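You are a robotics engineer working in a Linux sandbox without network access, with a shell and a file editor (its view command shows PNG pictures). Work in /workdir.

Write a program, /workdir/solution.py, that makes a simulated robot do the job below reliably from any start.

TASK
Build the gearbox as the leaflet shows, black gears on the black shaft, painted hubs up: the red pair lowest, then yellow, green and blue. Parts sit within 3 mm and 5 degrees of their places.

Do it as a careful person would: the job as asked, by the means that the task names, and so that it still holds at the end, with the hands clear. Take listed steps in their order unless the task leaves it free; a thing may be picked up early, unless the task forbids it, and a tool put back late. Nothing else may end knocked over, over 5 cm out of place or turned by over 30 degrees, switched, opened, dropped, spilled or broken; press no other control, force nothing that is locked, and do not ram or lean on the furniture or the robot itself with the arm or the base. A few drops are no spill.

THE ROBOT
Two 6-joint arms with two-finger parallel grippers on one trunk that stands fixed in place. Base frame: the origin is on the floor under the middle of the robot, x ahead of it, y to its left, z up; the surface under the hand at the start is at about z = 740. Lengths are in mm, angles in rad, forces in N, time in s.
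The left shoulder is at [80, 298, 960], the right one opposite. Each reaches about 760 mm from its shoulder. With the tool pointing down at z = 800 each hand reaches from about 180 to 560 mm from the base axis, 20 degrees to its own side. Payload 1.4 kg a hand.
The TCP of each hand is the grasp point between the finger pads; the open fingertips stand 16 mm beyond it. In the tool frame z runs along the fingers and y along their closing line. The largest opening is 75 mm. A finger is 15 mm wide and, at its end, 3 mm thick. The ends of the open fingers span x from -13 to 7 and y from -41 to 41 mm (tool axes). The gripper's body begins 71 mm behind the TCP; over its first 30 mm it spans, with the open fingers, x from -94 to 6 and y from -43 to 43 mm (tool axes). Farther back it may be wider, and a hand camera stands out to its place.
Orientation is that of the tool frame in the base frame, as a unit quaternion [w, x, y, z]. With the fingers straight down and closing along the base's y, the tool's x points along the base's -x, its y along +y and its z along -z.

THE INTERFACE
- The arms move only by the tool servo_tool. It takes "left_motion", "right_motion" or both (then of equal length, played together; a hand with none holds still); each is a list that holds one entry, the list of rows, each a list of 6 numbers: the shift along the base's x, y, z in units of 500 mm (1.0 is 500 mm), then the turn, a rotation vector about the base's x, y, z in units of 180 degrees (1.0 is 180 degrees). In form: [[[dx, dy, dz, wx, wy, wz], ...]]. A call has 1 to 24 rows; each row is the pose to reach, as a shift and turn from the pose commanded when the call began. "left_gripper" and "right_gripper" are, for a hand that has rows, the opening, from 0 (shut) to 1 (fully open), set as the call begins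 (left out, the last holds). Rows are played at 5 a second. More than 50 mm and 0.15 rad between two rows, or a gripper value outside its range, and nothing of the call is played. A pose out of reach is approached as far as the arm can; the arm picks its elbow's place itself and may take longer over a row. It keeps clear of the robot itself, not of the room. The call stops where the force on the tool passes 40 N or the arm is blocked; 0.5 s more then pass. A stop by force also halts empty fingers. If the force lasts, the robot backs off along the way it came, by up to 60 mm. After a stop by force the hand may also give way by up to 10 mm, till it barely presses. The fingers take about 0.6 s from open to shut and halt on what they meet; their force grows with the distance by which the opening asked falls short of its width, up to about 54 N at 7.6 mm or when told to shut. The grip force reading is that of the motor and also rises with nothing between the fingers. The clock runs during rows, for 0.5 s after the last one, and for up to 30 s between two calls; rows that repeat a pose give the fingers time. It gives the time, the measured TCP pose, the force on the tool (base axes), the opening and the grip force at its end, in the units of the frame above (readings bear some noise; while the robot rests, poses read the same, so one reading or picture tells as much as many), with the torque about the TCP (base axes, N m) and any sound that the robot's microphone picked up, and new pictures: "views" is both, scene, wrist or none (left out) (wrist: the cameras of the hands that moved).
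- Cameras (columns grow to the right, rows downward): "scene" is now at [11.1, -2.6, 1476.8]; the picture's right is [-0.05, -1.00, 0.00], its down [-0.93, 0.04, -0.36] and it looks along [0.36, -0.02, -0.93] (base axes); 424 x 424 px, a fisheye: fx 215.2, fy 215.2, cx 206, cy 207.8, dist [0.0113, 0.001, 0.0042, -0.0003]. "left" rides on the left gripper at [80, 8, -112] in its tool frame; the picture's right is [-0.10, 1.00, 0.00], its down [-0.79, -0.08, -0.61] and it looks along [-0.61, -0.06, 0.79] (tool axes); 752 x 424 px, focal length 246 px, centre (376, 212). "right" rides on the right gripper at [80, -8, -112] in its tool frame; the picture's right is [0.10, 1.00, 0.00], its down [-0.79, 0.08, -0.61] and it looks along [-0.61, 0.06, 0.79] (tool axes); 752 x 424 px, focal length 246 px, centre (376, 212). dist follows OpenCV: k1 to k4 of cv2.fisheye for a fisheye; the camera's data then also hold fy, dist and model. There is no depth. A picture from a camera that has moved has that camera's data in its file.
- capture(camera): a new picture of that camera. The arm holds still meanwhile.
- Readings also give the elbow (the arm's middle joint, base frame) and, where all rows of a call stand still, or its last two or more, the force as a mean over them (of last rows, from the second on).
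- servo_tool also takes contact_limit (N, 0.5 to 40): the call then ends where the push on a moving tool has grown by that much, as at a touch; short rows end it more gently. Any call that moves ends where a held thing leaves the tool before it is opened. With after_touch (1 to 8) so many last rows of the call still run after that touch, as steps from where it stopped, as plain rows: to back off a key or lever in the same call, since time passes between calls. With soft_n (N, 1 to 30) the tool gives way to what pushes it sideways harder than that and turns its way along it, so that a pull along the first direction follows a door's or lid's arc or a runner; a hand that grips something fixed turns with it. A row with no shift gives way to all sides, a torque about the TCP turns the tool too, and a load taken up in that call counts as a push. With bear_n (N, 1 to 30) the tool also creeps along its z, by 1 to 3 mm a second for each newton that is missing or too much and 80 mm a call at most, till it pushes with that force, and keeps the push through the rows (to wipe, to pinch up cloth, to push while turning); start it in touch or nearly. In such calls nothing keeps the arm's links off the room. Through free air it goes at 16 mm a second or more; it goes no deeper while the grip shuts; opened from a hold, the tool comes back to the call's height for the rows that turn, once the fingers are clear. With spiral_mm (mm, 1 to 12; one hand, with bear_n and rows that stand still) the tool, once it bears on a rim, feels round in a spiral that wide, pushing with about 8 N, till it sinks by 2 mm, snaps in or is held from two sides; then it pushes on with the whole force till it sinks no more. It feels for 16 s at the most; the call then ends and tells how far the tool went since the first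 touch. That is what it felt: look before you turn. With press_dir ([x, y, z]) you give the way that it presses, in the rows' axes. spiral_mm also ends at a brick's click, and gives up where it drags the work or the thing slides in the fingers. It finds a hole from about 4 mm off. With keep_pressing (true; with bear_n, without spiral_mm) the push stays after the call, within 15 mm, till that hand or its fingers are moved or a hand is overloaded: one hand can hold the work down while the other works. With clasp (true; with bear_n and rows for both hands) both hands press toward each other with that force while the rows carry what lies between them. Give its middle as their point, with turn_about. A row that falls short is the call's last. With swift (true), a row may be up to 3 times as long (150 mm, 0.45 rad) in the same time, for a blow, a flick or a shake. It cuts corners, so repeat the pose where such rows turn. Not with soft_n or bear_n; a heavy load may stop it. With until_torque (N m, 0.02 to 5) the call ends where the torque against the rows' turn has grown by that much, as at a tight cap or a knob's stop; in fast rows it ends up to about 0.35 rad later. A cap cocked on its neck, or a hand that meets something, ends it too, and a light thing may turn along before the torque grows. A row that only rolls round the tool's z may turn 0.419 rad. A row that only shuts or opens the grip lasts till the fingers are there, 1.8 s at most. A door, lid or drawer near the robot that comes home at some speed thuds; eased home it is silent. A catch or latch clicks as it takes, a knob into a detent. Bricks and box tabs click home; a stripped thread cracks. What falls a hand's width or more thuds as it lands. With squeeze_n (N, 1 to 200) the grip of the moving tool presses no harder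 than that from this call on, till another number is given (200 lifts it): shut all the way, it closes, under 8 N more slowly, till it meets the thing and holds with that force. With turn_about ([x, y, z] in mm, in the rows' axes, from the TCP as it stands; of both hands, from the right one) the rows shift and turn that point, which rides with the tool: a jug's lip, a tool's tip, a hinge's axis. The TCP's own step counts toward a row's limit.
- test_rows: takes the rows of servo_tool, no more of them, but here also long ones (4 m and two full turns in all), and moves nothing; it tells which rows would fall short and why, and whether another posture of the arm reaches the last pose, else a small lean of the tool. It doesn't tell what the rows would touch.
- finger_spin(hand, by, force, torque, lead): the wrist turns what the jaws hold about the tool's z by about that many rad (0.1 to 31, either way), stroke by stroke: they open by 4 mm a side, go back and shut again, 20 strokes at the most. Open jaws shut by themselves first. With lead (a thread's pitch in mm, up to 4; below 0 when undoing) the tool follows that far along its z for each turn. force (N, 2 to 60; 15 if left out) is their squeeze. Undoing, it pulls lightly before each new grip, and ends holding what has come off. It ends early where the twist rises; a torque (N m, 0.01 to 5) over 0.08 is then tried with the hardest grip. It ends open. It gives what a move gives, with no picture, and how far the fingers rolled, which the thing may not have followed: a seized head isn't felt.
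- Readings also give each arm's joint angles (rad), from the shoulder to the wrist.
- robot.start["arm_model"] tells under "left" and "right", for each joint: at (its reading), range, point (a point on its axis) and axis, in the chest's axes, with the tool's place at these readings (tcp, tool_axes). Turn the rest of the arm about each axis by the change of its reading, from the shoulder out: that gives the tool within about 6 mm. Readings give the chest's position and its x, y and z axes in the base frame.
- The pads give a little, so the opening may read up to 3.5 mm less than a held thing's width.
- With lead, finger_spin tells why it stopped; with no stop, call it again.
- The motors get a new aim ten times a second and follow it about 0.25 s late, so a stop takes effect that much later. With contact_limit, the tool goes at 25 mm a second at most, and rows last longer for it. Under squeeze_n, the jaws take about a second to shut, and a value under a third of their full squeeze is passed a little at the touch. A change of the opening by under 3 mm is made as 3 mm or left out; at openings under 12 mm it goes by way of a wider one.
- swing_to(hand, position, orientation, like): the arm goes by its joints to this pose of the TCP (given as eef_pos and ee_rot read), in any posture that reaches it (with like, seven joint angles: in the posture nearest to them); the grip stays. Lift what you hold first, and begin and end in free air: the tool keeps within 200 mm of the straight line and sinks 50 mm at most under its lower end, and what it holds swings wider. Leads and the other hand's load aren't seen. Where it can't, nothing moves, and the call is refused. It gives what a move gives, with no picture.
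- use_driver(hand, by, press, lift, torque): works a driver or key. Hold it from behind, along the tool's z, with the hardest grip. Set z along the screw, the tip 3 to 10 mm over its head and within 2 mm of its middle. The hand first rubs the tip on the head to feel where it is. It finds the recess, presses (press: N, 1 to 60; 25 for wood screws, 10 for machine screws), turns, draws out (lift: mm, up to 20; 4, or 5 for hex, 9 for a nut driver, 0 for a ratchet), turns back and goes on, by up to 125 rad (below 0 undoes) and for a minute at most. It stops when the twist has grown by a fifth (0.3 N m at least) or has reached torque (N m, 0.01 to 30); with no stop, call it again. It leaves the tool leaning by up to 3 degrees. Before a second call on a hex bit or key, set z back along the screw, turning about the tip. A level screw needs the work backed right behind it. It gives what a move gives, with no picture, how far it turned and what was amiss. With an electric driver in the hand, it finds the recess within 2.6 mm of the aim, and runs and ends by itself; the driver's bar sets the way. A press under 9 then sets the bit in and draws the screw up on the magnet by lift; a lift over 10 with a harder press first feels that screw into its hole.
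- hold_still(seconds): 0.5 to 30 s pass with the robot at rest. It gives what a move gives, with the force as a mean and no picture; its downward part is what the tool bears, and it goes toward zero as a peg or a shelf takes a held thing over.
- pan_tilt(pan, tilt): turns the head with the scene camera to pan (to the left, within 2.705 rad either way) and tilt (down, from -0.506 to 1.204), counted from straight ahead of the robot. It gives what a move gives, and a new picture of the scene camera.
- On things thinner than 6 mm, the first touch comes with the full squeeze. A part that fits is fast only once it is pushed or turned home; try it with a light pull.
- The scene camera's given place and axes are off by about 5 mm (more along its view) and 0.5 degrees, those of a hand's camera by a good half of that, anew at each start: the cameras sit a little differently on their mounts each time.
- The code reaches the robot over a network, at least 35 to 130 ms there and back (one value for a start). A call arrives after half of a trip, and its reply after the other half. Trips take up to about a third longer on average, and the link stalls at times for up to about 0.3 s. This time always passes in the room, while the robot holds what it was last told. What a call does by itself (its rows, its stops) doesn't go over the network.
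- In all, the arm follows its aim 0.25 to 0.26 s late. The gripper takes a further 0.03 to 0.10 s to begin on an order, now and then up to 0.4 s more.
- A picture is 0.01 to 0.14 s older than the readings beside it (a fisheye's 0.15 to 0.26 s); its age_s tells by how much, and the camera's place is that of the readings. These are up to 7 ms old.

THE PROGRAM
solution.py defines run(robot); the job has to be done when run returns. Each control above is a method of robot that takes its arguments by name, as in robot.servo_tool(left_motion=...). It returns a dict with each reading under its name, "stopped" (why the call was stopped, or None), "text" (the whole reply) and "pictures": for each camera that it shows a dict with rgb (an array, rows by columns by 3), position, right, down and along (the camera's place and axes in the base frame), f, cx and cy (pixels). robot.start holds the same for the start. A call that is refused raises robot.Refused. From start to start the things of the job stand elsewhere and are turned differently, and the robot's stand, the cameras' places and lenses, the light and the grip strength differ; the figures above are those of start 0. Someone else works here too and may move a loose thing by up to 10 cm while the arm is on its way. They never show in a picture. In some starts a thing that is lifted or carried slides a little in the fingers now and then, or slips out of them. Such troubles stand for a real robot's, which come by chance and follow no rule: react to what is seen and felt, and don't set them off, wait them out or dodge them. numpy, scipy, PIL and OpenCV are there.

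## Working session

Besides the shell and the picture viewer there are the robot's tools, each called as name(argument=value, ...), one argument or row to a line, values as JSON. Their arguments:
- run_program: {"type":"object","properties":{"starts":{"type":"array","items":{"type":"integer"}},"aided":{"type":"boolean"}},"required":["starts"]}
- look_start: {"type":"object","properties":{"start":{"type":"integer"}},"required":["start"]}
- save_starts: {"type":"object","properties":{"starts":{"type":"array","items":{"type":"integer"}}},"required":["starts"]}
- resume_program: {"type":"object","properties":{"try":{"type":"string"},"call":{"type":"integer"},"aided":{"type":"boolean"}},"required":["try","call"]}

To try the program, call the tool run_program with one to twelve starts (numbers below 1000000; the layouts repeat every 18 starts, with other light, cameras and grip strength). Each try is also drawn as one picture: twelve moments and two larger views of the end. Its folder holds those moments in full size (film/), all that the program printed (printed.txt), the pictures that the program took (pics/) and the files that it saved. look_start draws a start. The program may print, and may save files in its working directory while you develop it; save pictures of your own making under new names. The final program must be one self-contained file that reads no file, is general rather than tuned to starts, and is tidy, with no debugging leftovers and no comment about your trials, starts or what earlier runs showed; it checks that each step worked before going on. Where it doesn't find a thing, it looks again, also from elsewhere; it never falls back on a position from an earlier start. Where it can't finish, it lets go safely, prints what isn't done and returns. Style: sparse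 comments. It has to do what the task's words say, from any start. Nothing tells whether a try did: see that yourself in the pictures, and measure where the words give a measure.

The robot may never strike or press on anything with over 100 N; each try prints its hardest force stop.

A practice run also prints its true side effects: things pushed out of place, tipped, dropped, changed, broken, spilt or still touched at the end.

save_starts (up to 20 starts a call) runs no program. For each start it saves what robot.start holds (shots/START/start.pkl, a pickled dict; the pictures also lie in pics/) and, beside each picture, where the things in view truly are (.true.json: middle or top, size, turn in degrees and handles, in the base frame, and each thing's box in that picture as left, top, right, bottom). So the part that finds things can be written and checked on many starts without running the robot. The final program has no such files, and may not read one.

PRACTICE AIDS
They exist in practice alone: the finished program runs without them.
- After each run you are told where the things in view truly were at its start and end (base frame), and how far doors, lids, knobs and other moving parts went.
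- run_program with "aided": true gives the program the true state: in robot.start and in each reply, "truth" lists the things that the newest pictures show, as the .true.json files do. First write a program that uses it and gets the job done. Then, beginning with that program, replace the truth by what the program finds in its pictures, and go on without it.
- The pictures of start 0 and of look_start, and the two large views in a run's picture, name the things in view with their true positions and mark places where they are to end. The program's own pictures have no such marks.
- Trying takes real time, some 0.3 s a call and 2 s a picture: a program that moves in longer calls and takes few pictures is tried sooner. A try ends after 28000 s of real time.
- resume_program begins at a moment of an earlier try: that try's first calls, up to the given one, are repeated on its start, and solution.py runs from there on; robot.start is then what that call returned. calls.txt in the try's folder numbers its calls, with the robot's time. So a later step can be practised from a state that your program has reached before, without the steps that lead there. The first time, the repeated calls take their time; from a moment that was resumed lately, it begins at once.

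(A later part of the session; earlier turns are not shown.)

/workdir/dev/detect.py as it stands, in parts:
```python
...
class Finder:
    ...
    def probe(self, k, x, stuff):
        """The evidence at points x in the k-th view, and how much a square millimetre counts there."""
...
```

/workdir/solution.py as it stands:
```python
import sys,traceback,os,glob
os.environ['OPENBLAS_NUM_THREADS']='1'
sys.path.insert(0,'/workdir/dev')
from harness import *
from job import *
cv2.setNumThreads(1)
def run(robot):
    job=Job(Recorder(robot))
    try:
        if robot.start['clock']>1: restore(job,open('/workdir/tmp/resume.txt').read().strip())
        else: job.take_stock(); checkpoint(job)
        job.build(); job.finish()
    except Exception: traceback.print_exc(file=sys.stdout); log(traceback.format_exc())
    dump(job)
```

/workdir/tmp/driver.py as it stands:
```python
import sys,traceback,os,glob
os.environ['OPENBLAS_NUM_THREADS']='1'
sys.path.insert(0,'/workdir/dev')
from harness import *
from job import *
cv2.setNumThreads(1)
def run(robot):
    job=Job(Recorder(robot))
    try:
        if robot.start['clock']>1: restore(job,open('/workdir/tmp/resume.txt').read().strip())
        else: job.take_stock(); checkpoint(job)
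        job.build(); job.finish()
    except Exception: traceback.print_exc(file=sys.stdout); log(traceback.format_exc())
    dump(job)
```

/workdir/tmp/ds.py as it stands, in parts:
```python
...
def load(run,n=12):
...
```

run_program(
  starts=[0],
  aided=true,
)

```text
start 0: the program ran to its end; ended at 35 s after 260 calls; force stops 0; side effects: none; picture: runs/022_start0/film.png
truly, at the start (base frame, mm): ball bearing middle [348.0, 295.0, 759.0], turned 147.0 degrees; main shaft middle [624.0, 210.0, 804.0], turned -90.0 degrees; thrust washer middle [624.0, 285.0, 763.0], turned -90.0 degrees; dowel pin middle [506.0, 290.0, 765.0], turned 117.0 degrees; ball bearing middle [348.0, -16.0, 759.0], turned -30.0 degrees; output shaft middle [624.0, -90.0, 801.0], turned -90.0 degrees; thrust washer middle [624.0, -165.0, 763.0], turned -90.0 degrees; dowel pin middle [656.0, -164.0, 765.0], turned -122.0 degrees; smallest black gear middle [457.0, 327.0, 760.0], turned -16.0 degrees; largest silver gear middle [457.0, -227.0, 760.0], turned 23.0 degrees; small black gear middle [589.0, 381.0, 760.0], turned 66.0 degrees; large silver gear middle [570.0, -304.0, 760.0], turned 147.0 degrees; large black gear middle [353.0, 234.0, 760.0], turned -56.0 degrees; small silver gear middle [554.0, -109.0, 760.0], turned -110.0 degrees; largest black gear middle [377.0, 127.0, 760.0], turned -127.0 degrees; smallest silver gear middle [400.0, -94.0, 760.0], turned -107.0 degrees
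truly, at the end (base frame, mm): ball bearing middle [348.0, 295.0, 759.0], turned 147.0 degrees; main shaft middle [624.0, 210.0, 804.0], turned -90.0 degrees; thrust washer middle [624.0, 285.0, 763.0], turned -90.0 degrees; dowel pin middle [506.0, 290.0, 765.0], turned 117.0 degrees; ball bearing middle [348.0, -16.0, 759.0], turned -30.0 degrees; output shaft middle [624.0, -90.0, 801.0], turned -90.0 degrees; thrust washer middle [624.0, -165.0, 763.0], turned -90.0 degrees; dowel pin middle [656.0, -164.0, 765.0], turned -122.0 degrees; smallest black gear middle [457.0, 327.0, 760.0], turned -16.0 degrees; largest silver gear middle [457.0, -227.0, 760.0], turned 23.0 degrees; small black gear middle [589.0, 381.0, 760.0], turned 66.0 degrees; large silver gear middle [570.0, -304.0, 760.0], turned 147.0 degrees; large black gear middle [353.0, 234.0, 760.0], turned -56.0 degrees; small silver gear middle [554.0, -109.0, 760.0], turned -110.0 degrees; largest black gear middle [377.0, 127.0, 760.0], turned -127.0 degrees; smallest silver gear middle [400.0, -94.0, 760.0], turned -107.0 degrees
```

```bash
cd /workdir; cp tmp/driver.py solution.py; python3 - <<'E'
import pickle
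O=pickle.load(open('runs/022_start0/probe.pkl','rb'))
print(sum('body' in t for _,t in O))
for P,t in O[:6]: print(len(P),t[:420])
E
```

```text
124
12 every row is in reach
12 left hand would fall short: row 12 (row 12: the arm would meet the robot's body; short by 11.0 mm and 0.0 rad; no clear posture reaches the last pose from here)
12 every row is in reach
12 every row is in reach
12 left hand would fall short: row 12 (row 12: the arm would meet the robot's body; short by 9.0 mm and 0.0 rad; no clear posture reaches the last pose from here)
12 every row is in reach
```

```bash
cd /workdir; wc -l dev/*.py; cat solution.py; cat dev/kin.py
```

```text
  200 dev/arm.py
   10 dev/dbg.py
  221 dev/detect.py
   52 dev/harness.py
  479 dev/job.py
   92 dev/kin.py
  226 dev/parts.py
  175 dev/plan.py
  329 dev/vision.py
 1784 total
import sys,traceback,os,glob
os.environ['OPENBLAS_NUM_THREADS']='1'
sys.path.insert(0,'/workdir/dev')
from harness import *
from job import *
cv2.setNumThreads(1)
def run(robot):
    job=Job(Recorder(robot))
    try:
        if robot.start['clock']>1: restore(job,open('/workdir/tmp/resume.txt').read().strip())
        else: job.take_stock(); checkpoint(job)
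        job.build(); job.finish()
    except Exception: traceback.print_exc(file=sys.stdout); log(traceback.format_exc())
    dump(job)
import numpy as np
from scipy.spatial.transform import Rotation as Rot

SIDE = {'left': 1.0, 'right': -1.0}
Q_HOME = np.array([0, 0, np.pi / 2, np.pi / 2, np.pi / 2, 0])
Q_LOW = np.array([-2.583, -1.536, 0.035, -1.536, 0.035, -2.059])
Q_HIGH = np.array([3.019, 2.059, 3.054, 1.536, 3.107, 2.059])
DOWN = np.diag([-1.0, 1.0, -1.0])
AHEAD, LEFT, UP = np.eye(3)


def rotvec(w):
    w = np.asarray(w, float)
    return Rot.from_rotvec(w.reshape(-1, 3)).as_matrix().reshape(*w.shape, 3)


def about(axis, angle):
    return rotvec(np.multiply.outer(angle, axis))


def logrot(m):
    return Rot.from_matrix(m).as_rotvec()


def unit(v):
    return np.asarray(v, float) / (np.linalg.norm(v, axis=-1, keepdims=True) + 1e-12)


def tool_rot(yaw, pitch):
    return about(UP, yaw) @ about(-LEFT, pitch) @ DOWN


def pose(p, r=np.eye(3)):
    """A 4 x 4 pose, or a stack of them."""
    m = np.zeros((*np.broadcast_shapes(np.shape(p)[:-1], np.shape(r)[:-2]), 4, 4))
    m[..., :3, :3], m[..., :3, 3], m[..., 3, 3] = r, p, 1
    return m


def inverse(m):
    return np.linalg.inv(m)


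def carry(m, x):
    """Points x (n by 3) moved by a pose or by each of a stack of poses."""
    return x @ np.swapaxes(m[..., :3, :3], -1, -2) + m[..., None, :3, 3]


def shifted(m, by):
    return pose(by) @ m


def pose_gap(a, b):
    return np.r_[a[:3, 3] - b[:3, 3], logrot(a[:3, :3] @ b[:3, :3].T)]


def nudged(m, x):
    return pose(m[:3, 3] + x[:3], rotvec(x[3:]) @ m[:3, :3])


def chain(side, q):
    """The tool's pose in the base frame at joint angles q (one set or a stack)."""
    q = np.asarray(q) - Q_HOME
    y = 300 * side
    points = [[60, y, 920], [80, y, 960], [80, y, 1224], [325, y, 1284], [364.5, y, 1210], [325, y, 1174.7]]
    m = pose([281, y, 1043.7], DOWN)
    for j, axis in reversed(list(enumerate([-side * UP, LEFT, LEFT, LEFT, side * AHEAD, side * UP]))):
        r = about(axis, q[..., j])
        m = pose(points[j] - r @ np.array(points[j]), r) @ m
    return m


def joints_for(side, m):
    """Elbow-up joint angles for tool poses; out of reach, those of the stretched arm."""
    mirror = np.array([1, side, 1])
    p, r = m[..., :3, 3] * mirror, m[..., :3, :3] * mirror * mirror[:, None]
    w = p - 44 * r[..., 0] - 166.3 * r[..., 2] - [60, 300, 960]
    turn = np.arctan2(w[..., 1], w[..., 0])
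    r = about(UP, -turn) @ r
    q5 = np.arcsin(np.clip(r[..., 1, 2], -1, 1))
    lean = np.arctan2(-r[..., 0, 2], -r[..., 2, 2])
    roll = about(AHEAD, -q5) @ about(LEFT, -lean) @ r @ DOWN
    u, v = np.hypot(w[..., 0], w[..., 1]) - 20 + 74 * np.sin(lean), w[..., 2] + 74 * np.cos(lean)
    d, fore = np.hypot(u, v), np.hypot(245, 60)
    q2 = np.arctan2(u, v) - np.arccos(np.clip((264 ** 2 + d * d - fore ** 2) / (2 * 264 * d), -1, 1))
    q3 = np.arccos(np.clip((d * d - 264 ** 2 - fore ** 2) / (2 * 264 * fore), -1, 1)) + np.arctan2(60, 245)
    return np.stack([-turn, q2, q3, lean - q2 - q3 + np.pi, q5 + np.pi / 2, np.arctan2(roll[..., 1, 0], roll[..., 0, 0])], -1)


def joint_room(q):
    """How far (rad) joint angles lie inside their ranges; the elbow counts as stretched at 0.42."""
    return np.minimum(np.minimum(q - Q_LOW, Q_HIGH - q).min(-1) - 0.03, (q[..., 2] - 0.42) / 3)
```

```bash
cd /workdir; cat dev/arm.py dev/parts.py
```

```text
import numpy as np
from kin import *
from vision import *
from harness import STATE  # DBG

# Unknowns of an arm: joint offsets, sag of joints 2 to 4, pose of the arm's foot, pose of the hand on the wrist.
ERROR_SPREAD = np.r_[np.radians([0.8, 0.8, 0.8, 2.5, 2, 2]), np.radians([0.12, 0.15, 0.5]), 12, 12, 8, np.radians([0.6, 0.6, 1.5]),
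                     2, 2, 2, np.radians([1, 1, 1])]
PLAY = np.diag(np.r_[0.5, 0.5, 0.5, np.radians([0.12] * 3)] ** 2)
BACKLASH = np.radians([0.06, 0.06, 0, 0.02, 0.1, 0.04])
DEAD_BAND = np.radians([0.03, 0.18, 0.25, 0.55, 0.42, 0.4]) + BACKLASH
FULL_OPENING = 75.0


def read_pose(reply, name):
    return pose(reply[name + '_eef_pos'], Rot.from_quat(np.roll(reply[name + '_ee_rot'], -1)).as_matrix())


def sag(q, give):
    """How far gravity bends the joints that carry the arm."""
    fore = q[..., 1] + q[..., 2] - np.pi / 2
    lean = fore + q[..., 3] - np.pi / 2
    wrist = 178 * np.cos(lean) - (999 + 459 * np.sin(q[..., 4])) * np.sin(lean)
    elbow = wrist + 18 * (245 * np.cos(fore) + 60 * np.sin(fore))
    shoulder = elbow + 28.5 * 264 * np.sin(q[..., 1])
    load = np.stack([shoulder, elbow, wrist], -1) / 1000 - [6, 4, 0.3]
    return (load * give) @ np.eye(6)[1:4]


class Arm:
    """An arm that is moved in the board frame and learns its own errors from its camera."""

    def __init__(self, robot, name, reply):
        self.robot, self.name, self.side = robot, name, SIDE[name]
        self.board = np.eye(4)
        self.err, self.cov = np.zeros(len(ERROR_SPREAD)), np.diag(ERROR_SPREAD ** 2)
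        self.nudge, self.q = np.zeros(6), np.delete(reply[name + '_joint angles'], 2)
        self.read(reply)
        self.aim, self.drift, self.sure, self.adrift = self.q.copy(), np.zeros(6), 0.0, False
        self.mount = inverse(read_pose(reply, name)) @ camera_pose(reply['pictures'][name])

    def read(self, reply):
        """Takes the joint angles from all readings together, as each is rounded."""
        self.reply = reply
        q = np.delete(reply[self.name + '_joint angles'], 2)
        here = chain(self.side, q)
        jac = np.array([pose_gap(m, here) for m in chain(self.side, q + 1e-5 * np.eye(6))]).T / 1e-5
        weight = 1 / np.r_[[0.1] * 3, [0.0008] * 3, [0.001] * 6]
        gap = np.r_[pose_gap(read_pose(reply, self.name), here), np.zeros(6)]
        q += np.linalg.lstsq(np.r_[jac, np.eye(6)] * weight[:, None], gap * weight, rcond=None)[0]
        self.q = np.clip(self.q, q - BACKLASH, q + BACKLASH)
        self.width = reply[self.name + '_gripper_width']

    def frames(self, err):
        pivot = np.array([450, 150 * self.side, 800])
        foot = pose(pivot + err[9:12], rotvec(err[12:15])) @ pose(-pivot)
        return inverse(self.board) @ foot, pose(err[15:18], rotvec(err[18:21]))

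    def model(self, q, err):
        foot, wrist = self.frames(err)
        return foot @ chain(self.side, q + err[:6] + sag(q, err[6:9])) @ wrist

    def hand(self, q=None):
        """The hand's true pose at joint readings q."""
        m = self.model(self.q if q is None else q, self.err)
        return pose(m[..., :3, 3] + self.nudge[:3], rotvec(self.nudge[3:]) @ m[..., :3, :3])

    def joints(self, m):
        """The joint readings at which the hand truly has these poses."""
        foot, wrist = self.frames(self.err)
        m = pose(m[..., :3, 3] - self.nudge[:3], rotvec(-self.nudge[3:]) @ m[..., :3, :3])
        q = joints_for(self.side, inverse(foot) @ m @ inverse(wrist)) - self.err[:6]
        return q - sag(q - sag(q, self.err[6:9]), self.err[6:9])

    def room(self, m):
        """How far inside its ranges the arm is: as the motors read it, and as its links stand with the hand's true pitch."""
        foot, wrist = self.frames(self.err)
        stretch = 190 * (self.err[3] + 1.5 * self.err[2]) * AHEAD
        links = joints_for(self.side, shifted(inverse(foot) @ m @ inverse(wrist), stretch))
        return np.minimum(joint_room(self.joints(m)), joint_room(links))

    def within_reach(self, m):
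        """The pose, drawn toward the shoulder as far as the arm needs."""
        inward = unit((carry(inverse(self.board), np.array([[60, 300 * self.side, 0]]))[0] - m[:3, 3]) * [1, 1, 0])
        tries = shifted(m, np.arange(0, 200, 2.0)[:, None] * inward)
        return tries[np.argmax(np.minimum(self.room(tries), 0.04))]

    def send(self, aims, opening=None, **options):
        start, lead = chain(self.side, self.aim), np.clip(self.aim - self.q - self.drift, -DEAD_BAND, DEAD_BAND)
        rows = [(pose_gap(m, start) / np.repeat([500, np.pi], 3)).tolist() for m in chain(self.side, np.array(aims))]
        if opening is not None:
            options[self.name + '_gripper'] = float(np.clip(opening / FULL_OPENING, 0, 1))
        self.read(self.robot.servo_tool(**{self.name + '_motion': [rows]}, **options))
        stopped = self.reply['stopped'] or ('out of reach' in self.reply['text'] and 'out of reach')
        self.aim = np.array(aims[-1])
        if stopped or 'bear_n' in options:
            self.aim, self.adrift = self.q + self.drift + lead, True
        return stopped

    def anchor(self):
        """Sets the commanded pose anew where a stop or a search has left it unknown. For free air only."""
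        if self.adrift:
            m = chain(self.side, self.aim)
            try:
                self.read(self.robot.swing_to(hand=self.name, position=m[:3, 3].tolist(), like=np.insert(self.aim, 2, 0).tolist(),
                                              orientation=np.roll(Rot.from_matrix(m[:3, :3]).as_quat(), 1).tolist()))
                self.adrift = False
            except self.robot.Refused:
                self.sure = 0.0

    def follow(self, path, step=30.0, rest=2, opening=None, views='none', free=True, **options):
        """Moves along a path of joint readings in even rows, leading each joint by its friction."""
        path = np.array([self.q, *path])
        poses = chain(self.side, path)
        gaps = np.array([pose_gap(a, b) for a, b in zip(poses[1:], poses)])
        length = np.r_[0, np.cumsum(np.maximum(np.linalg.norm(gaps[:, :3], axis=1), 280 * np.linalg.norm(gaps[:, 3:], axis=1)) + 1e-6)]
        count = int(length[-1] / step) + 1
        shares = np.arange(1, count + 1) / count if count < 4 else np.r_[0.4, 1.1 + np.arange(count - 1), count - 0.3, count] / count
        rows = np.array([np.interp(np.minimum(shares, 1) * length[-1], length, column) for column in path.T]).T
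        lead, lag, aims = np.clip(self.aim - self.q - self.drift, -DEAD_BAND, DEAD_BAND), self.q.copy(), []
        for q in rows:
            moves = np.abs(q - lag) > 0.25 * DEAD_BAND
            lead, lag = np.where(moves, np.sign(q - lag) * DEAD_BAND, lead), np.where(moves, q, lag)
            aims.append(lag + lead + self.drift)
        aims += aims[-1:] * rest
        for chunk in np.array_split(np.array(aims), (len(aims) + 21) // 22, axis=0):
            last = np.array_equal(chunk[-1], aims[-1])
            stopped = self.send(chunk, opening, views=views if last else 'none', **options)
            opening = None
            if stopped:
                return stopped
        if free:
            self.drift += (1 - self.sure) * (lag - self.q)
            self.sure = min(self.sure + 0.35, 0.7)
        return None

    def line(self, goal, **options):
        """Moves the hand straight to a pose."""
        here = self.hand()
        gap = pose_gap(goal, here)
        count = int(np.linalg.norm(gap[:3]) / 8 + np.linalg.norm(gap[3:]) / 0.05) + 1
        way = [nudged(here, gap * (k + 1) / count) for k in range(count)]
        return self.follow([self.joints(m if self.room(m) > -0.02 else self.within_reach(m)) for m in way], **options)

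    def settle(self, goal, point, tolerance, back=UP * 9, tries=4):
        """Brings a point of the hand to its goal, and tells whether the way was free.

        Joints stick on small moves, so after a miss it backs off and comes again.
        """
        point = np.array([point], float)
        for k in range(tries):
            if k:
                self.line(shifted(goal, back), rest=0, free=False)
            drift = self.drift.copy()
            stopped = self.line(goal, step=4)
            miss = (carry(goal, point) - carry(self.hand(), point))[0]
            log('   settle', miss)  # DBG
            if stopped or (k and miss[2] < -4):
                self.drift = drift
                return False
            if np.linalg.norm(miss * [1, 1, 0.5]) < tolerance * (1 + 0.15 * k):
                break
        return True

    def grip(self, opening, rows=4, **options):
        return self.send([self.aim] * rows, opening, **options)

    def fit_mount(self, shots):
        """Finds the camera's true place on the hand from the outlines of the open fingers."""
        views = [(View(pic, self.mount), finger_edges(width)) for pic, width in shots]

        def state(x):
            for view, _ in views:
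                view.place(nudged(self.mount, x))
            return [(view, e, lambda e=e: np.ones(len(e), bool)) for view, e in views]

        x, _, share = fit_edges(state, np.zeros(6), np.diag(1 / np.r_[3, 2, 3.5, [0.004] * 3] ** 2), (14, 10, 6, 4, 2, 1.5))
        self.mount = nudged(self.mount, x)
        return share

    def make_view(self, pic, solids):
        """Places a picture in the board frame, and learns from it how the arm errs."""
        guess = self.model(self.q, self.err) @ self.mount
        view = View(pic, self.mount)
        view.blind = view.outline(hand_hulls(self.width), 2)
        view.place(guess)
        jac = np.array([pose_gap(self.model(self.q, self.err + 0.01 * d) @ self.mount, guess) / 0.01 / d.sum()
                        for d in np.diag(ERROR_SPREAD)]).T
        cov = jac @ self.cov @ jac.T + PLAY
        view.surprise, info, view.share = locate_camera(view, cov, solids)
        if view.share > 0.45:
            gain = self.cov @ jac.T @ np.linalg.inv(cov)
            self.err = self.err + gain @ view.surprise
            self.cov = self.cov - gain @ (cov - np.linalg.inv(np.linalg.inv(cov) + info)) @ gain.T
        else:
            view.place(guess)
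        view.call, view.arm, view.width = STATE['calls'], self.name, self.width  # DBG
        view.hand = pose(view.eye, view.axes) @ inverse(self.mount)
        self.nudge = pose_gap(view.hand, self.model(self.q, self.err))
        return view
import numpy as np
from kin import *
from vision import *

BORE, HUB = 7.6, 10.55
# The point of the finger pads that a part's axis passes through, in the tool frame, and the same for a shallow grasp.
PAD, TIP = np.array([1.5, 0, 11.5]), np.array([1.5, 0, 14.0])
PAINTS = {'red': RED, 'yellow': YELLOW, 'green': GREEN, 'blue': BLUE}
OUTLINE = {'black': -LIGHT, 'steel': ANY, 'brass': YELLOW}
STUFFS = [*OUTLINE, *PAINTS]


def patch(stuff, start, end, weight=1.0, at=(0, 0)):
    """Samples (place, normal, stuff, area) of the band between two circles (radius, z); it faces right of that way."""
    (r0, z0), (r1, z1) = start, end
    length = np.hypot(r1 - r0, z1 - z0)
    area = np.pi * (r0 + r1) * length
    k = np.arange(int(8 + np.sqrt(area)))
    t, out = (k + 0.5) / len(k), about(UP, 2.39996 * k)[:, :, 0]
    r, z = r0 + (r1 - r0) * t, z0 + (z1 - z0) * t
    normal = (out * (z1 - z0) - UP * (r1 - r0)) / length
    return np.c_[out * r[:, None] + UP * z[:, None] + [*at, 0], normal, np.full(len(k), STUFFS.index(stuff)), weight * area * r / r.sum()]


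class Round:
    """A kind of turned part: its sections (from, to, radius) along z, its surface, and where the fingers may take it."""
    spins = pose(np.zeros(3), about(UP, np.radians(np.arange(0, 360, 10))))

    def __init__(self, name, sections, stuff, grips, skin, rings=(), paint=None):
        self.name, self.sections, self.stuff, self.grips, self.rings, self.paint = name, sections, stuff, grips, rings, paint
        self.skin = np.concatenate(skin)
        self.height, self.radius = sections[-1][1], max(r for _, _, r in sections)
        self.middle = UP * self.height / 2
        low, high, _ = max(sections, key=lambda s: s[2])
        self.halo = patch(stuff, (self.radius + 4.5, 0.8 * low + 0.2 * high), (self.radius + 4.5, 0.2 * low + 0.8 * high))
        self.long = self.height > 2 * self.radius
        self.tilts = (0, 90) if self.long else (0, 35, 90, 145, 180) if paint else (0, 35, 90)

    def solids(self):
        return [(UP * low, UP, r, high - low) for low, high, r in self.sections]

    def marks(self, eye):
        return [circle(UP * z, r, tint, 36) for z, r, tint in self.rings if (eye[2] - z) * (z - self.middle[2]) > 0]

    def rims(self, eye):
        """The edges that tell the part's height."""
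        bodies = self.sections[:1] if self.paint else self.sections
        rims = [circle(UP * z, r - 0.6 * bool(self.paint), OUTLINE[self.stuff], int(4 * min(r, 12))) for *ends, r in bodies for z in ends]
        return np.concatenate(rims + self.marks(eye))

    def edges(self, eye):
        out = self.marks(eye)
        if self.paint is None:
            for low, high, r in self.sections:
                out += [circle(UP * z, r, ANY, int(8 + 1.5 * r)) for z in (low, high)]
                if high - low > 8:
                    out.append(flanks(np.zeros(3), UP, r, low + 2, high - 2, eye, OUTLINE[self.stuff], int((high - low) / 2)))
        return np.concatenate(out or [np.zeros((0, 4, 3))])

    def grasps(self):
        """Tool poses in the part's frame, the widths there, and their costs."""
        turns = tool_rot(0, np.radians(np.arange(-180, 180, 5)))
        shallow = (6.0, PAD) if self.height < 4 else (self.grips[-1], TIP)
        rows = [(pose(UP * z - turns @ pad, turns), 2 * self.radius, 0.02 * abs(z - self.middle[2]) + cost)
                for z, pad, cost in [*[(z, PAD, 0) for z in self.grips], (*shallow, 1.5)]]
        if self.height > 4 and not self.long:
            turns = about(UP, np.radians([-30, -15, 0, 15, 30]))[None] @ about(AHEAD, np.radians([[90], [-90]])) @ about(LEFT, np.pi / 2)
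            turns = turns.reshape(-1, 3, 3)
            rows.append((pose(self.middle - turns @ (PAD + 2 * UP), turns), self.height, 0.5))
        return [np.concatenate(column) for column in zip(*[(t, np.full(len(t), w), np.full(len(t), c)) for t, w, c in rows])]


class Plate:
    """The end plate, with its bar along y and its arm along x."""
    name, stuff, paint, height, radius, long, tilts = 'end plate', 'steel', 'brass', 14.0, 87.0, False, (0, 8)
    middle, spins = UP * 5, np.eye(4)[None]
    holes = [(0, PILLAR_Y), (0, -PILLAR_Y), (BOSS_X, 0)]
    skin = np.concatenate([patch('brass', (14, 14), (BORE, 14), 2, (0, y)) for y in (-SEAT_Y, SEAT_Y)]
                          + [patch('steel', (12, 10), (5, 10), 1, at) for at in [*holes, (0, 50), (0, -50), (26, 0)]])
    halo = np.array([[x, y, 6, np.sign(x), 0, 0, STUFFS.index('steel'), 1] for x in (-19, 19) for y in (-70, -50, 50, 70)])

    def solids(self):
        discs = [(0, y, 13, 10) for y in np.r_[-74:-30:11, 41:75:11]] + [(x, 0, 12, 10) for x in (26, 38, 50)]
        discs += [(0, y, 20, 10) for y in (-21, -7, 7, 21)] + [(0, y, 14, 14) for y in (-21, 21)]
        return [(np.array([x, y, 0.0]), UP, r, h) for x, y, r, h in discs]

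    def edges(self, eye):
        out = [circle([x, y, 10], 4.25, -LIGHT, 14) for x, y in self.holes] + [segment([-20, -19, 10], [-20, 19, 10], -AHEAD, ANY, 12)]
        for s in (1, -1):
            end = circle([0, s * PILLAR_Y, 10], 13, ANY, 28)
            out += [circle([0, s * SEAT_Y, 13.4], 14, YELLOW, 32), circle([0, s * SEAT_Y, 13.4], BORE, -YELLOW, 20),
                    end[s * end[:, 2, 1] > 0], segment([23, s * 12, 10], [49, s * 12, 10], s * LEFT, ANY, 9)]
            out += [segment([x, s * 40, 10], [x, s * 73, 10], np.sign(x) * AHEAD, ANY, 11) for x in (13, -13)]
        return np.concatenate(out)

    rims = edges

    def grasps(self):
        """Flat sides only, and near the middle for choice: on its round sides the plate swivels."""
        places = [((0, y), yaw, 26, 3.0) for y in (-46, 46) for yaw in (90, -90)] + [((31, 0), yaw, 24, 0.0) for yaw in (0, 180)]
        rows = [(pose([*at, z] - r @ PAD, r), width, cost + 0.1 * z) for at, yaw, width, cost in places for z in (4.5, 7.7)
                for r in tool_rot(np.radians(yaw), np.radians(np.arange(-30, 60, 5)))]
        return [np.array(column) for column in zip(*rows)]


def gear(stuff, paint, diameter):
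    r, name = diameter / 2, f"{'black' if stuff == 'black' else 'silver'} gear with the {paint} hub"
    skin = [patch(stuff, (BORE + 0.5, 0), (HUB, 0), r / 4), patch(stuff, (HUB, 0), (r, 0)), patch(stuff, (r, 0), (r, 10)),
            patch(stuff, (r, 10), (HUB + 1, 10)), patch(paint, (HUB, 13), (BORE, 13), r / 4)]
    rings = [(13, HUB, PAINTS[paint]), (13, BORE, -PAINTS[paint])]
    return Round(name, [(0, 10, r), (10, 13, HUB)], stuff, (5.5, 7.7), skin, rings, paint)


def rod(name, stuff, sections, grips):
    skin = [patch(stuff, *band) for low, high, r in sections if high - low > 8
            for band in (((0, low), (r, low)), ((r, low), (r, high)), ((r, high), (0, high)))]
    return Round(name, sections, stuff, grips, skin)


def shaft(name, stuff, length):
    return rod(name, stuff, [(0, 3.5, 4), (3.5, length - 3.5, 7.5), (length - 3.5, length, 4)], (length - 22, length - 12))


BEARING = Round('ball bearing', [(0, 11, 17.5)], 'steel', (7.7, 9, 10.3),
                [patch('red', (10.4, 0), (14.6, 0), 2), patch('steel', (17.5, 0), (17.5, 11)), patch('red', (14.6, 11), (10.4, 11), 2)],
                [(z, r, s * RED) for z in (0, 11) for r, s in ((14.6, 1), (10.4, -1))])
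MAIN_SHAFT, OUTPUT_SHAFT = shaft('black shaft', 'black', 100), shaft('silver shaft', 'steel', 94)
BLACK_GEARS = [gear('black', paint, d) for paint, d in zip(PAINTS, (25, 31, 35, 40))]
SILVER_GEARS = [gear('steel', paint, d) for paint, d in zip(PAINTS, (58, 52, 47, 43))]
WASHER = Round('thrust washer', [(0, 2, 13)], 'brass', (2.5, 4.5), [patch('brass', (BORE, 0), (13, 0)), patch('brass', (13, 2), (BORE, 2))],
               [(z, r, s * YELLOW) for z in (0, 2) for r, s in ((13, 1), (BORE, -1))])
DRUM = rod('shift drum', 'steel', [(0, 18, 4), (18, 74, 14), (74, 88, 4), (88, 91, 2)], (50, 62))
DOWEL = rod('dowel pin', 'steel', [(0, 2, 2), (2, 20, 4), (20, 22, 2)], (16.5, 18))
PLATE = Plate()


class Part:
    """A part at a pose that is known within `vague` mm. It is `studied` once it has been found in views of its own."""

    def __init__(self, kind, at, vague=2.5):
        self.kind, self.at, self.vague = kind, at, vague
        self.fitted = self.studied = self.doubted = False

    @property
    def centre(self):
        return self.at[:3, 3] + self.at[:3, :3] @ self.kind.middle

    @property
    def tilt(self):
        return np.degrees(np.arccos(np.clip(self.at[2, 2], -1, 1)))

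    @property
    def level(self):
        return abs(self.at[2, 2]) > 0.999

    def solids(self, shrink=0.3):
        return [(self.at[:3, 3] + self.at[:3, :3] @ foot + shrink * self.at[:3, 2], self.at[:3, 2], r - shrink, h - 2 * shrink)
                for foot, _, r, h in self.kind.solids()]

    def outline(self):
        """Points all over the part, in its own frame."""
        return np.concatenate([circle(foot + z * UP, r, ANY, int(6 + r))[:, 0] for foot, _, r, h in self.kind.solids()
                               for z in np.linspace(0, h, int(h / 8) + 2)])

    def posts(self):
        """The part as upright posts (x, y, radius, top)."""
        if abs(self.at[2, 2]) > 0.995:
            return np.array([[*foot[:2], r, max(foot[2], foot[2] + h * axis[2])] for foot, axis, r, h in self.solids(0)])
        x = carry(self.at, self.outline())
        return np.c_[x[:, :2], np.full(len(x), 1.5), x[:, 2]]


def aligned(at, like):
    """The pose of a turned part, spun about its axis to come nearest to another pose."""
    r = at[:3, :3].T @ like[:3, :3]
    return at @ pose(np.zeros(3), about(UP, np.arctan2(r[1, 0] - r[0, 1], r[0, 0] + r[1, 1])))


def moved_edges(e, m):
    out = e.copy()
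    out[:, :3] = e[:, :3] @ m[:3, :3].T
    out[:, 0] += m[:3, 3]
    return out


def fit_part(part, views, spread, solids=(), reaches=(5, 3, 2, 1.5), held=False):
    """Refines a part's pose by its edges. spread is the prior covariance; returns the share of edges found."""
    start, middle = part.at, pose(part.kind.middle)
    models = [(view, part.kind.edges(carry(inverse(start), view.eye[None])[0])) for view in views]
    models = [(view, e) for view, e in models if len(e)]

    def usable(view, e):
        seen = view.inside(e[:, 0]) if held else view.shows(e[:, 0])
        return seen & ~hidden(e[:, 0], view.eye, [*part.solids(), *solids])

    def state(x):
        part.at = nudged(start @ middle, x) @ inverse(middle)
        placed = [(view, moved_edges(e, part.at)) for view, e in models]
        return [(view, e, lambda view=view, e=e: usable(view, e)) for view, e in placed]

    return fit_edges(state, np.zeros(6), np.linalg.inv(spread), reaches)[2] if models else 0.0


def facing_edges(part, view, model, solids=()):
    e = moved_edges(model(carry(inverse(part.at), view.eye[None])[0]), part.at)
    return e[view.inside(e[:, 0]) & ~hidden(e[:, 0], view.eye, [*part.solids(), *solids])]


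def clarity(part, views, solids):
    """How strongly, on average, the part's edges show."""
    found = [view.strength(e[view.shows(e[:, 0])]) for view in views for e in [facing_edges(part, view, part.kind.edges, solids)]]
    return np.concatenate(found).sum() / (sum(map(len, found)) + 3)


def slide_scores(part, view, slides, solids):
    """How well the part's rims show with the part lower by each of these lengths."""
    e = facing_edges(part, view, part.kind.rims)
    uv, _, n = view.normals(e)
    weight = np.sum((view.project(e[:, 0] + UP) - uv) * n, 1) ** 2
    lower = [moved_edges(e, pose(-UP * s)) for s in slides]
    return np.array([np.where(hidden(e[:, 0], view.eye, solids), 0.3, view.strength(e)) @ weight for e in lower]) / (weight.sum() + 1e-6)


def doubt(mm, degrees):
    """A pose covariance from spreads along and about the board's axes."""
    return np.diag(np.r_[np.broadcast_to(mm, 3), np.radians(np.broadcast_to(degrees, 3))] ** 2)
```

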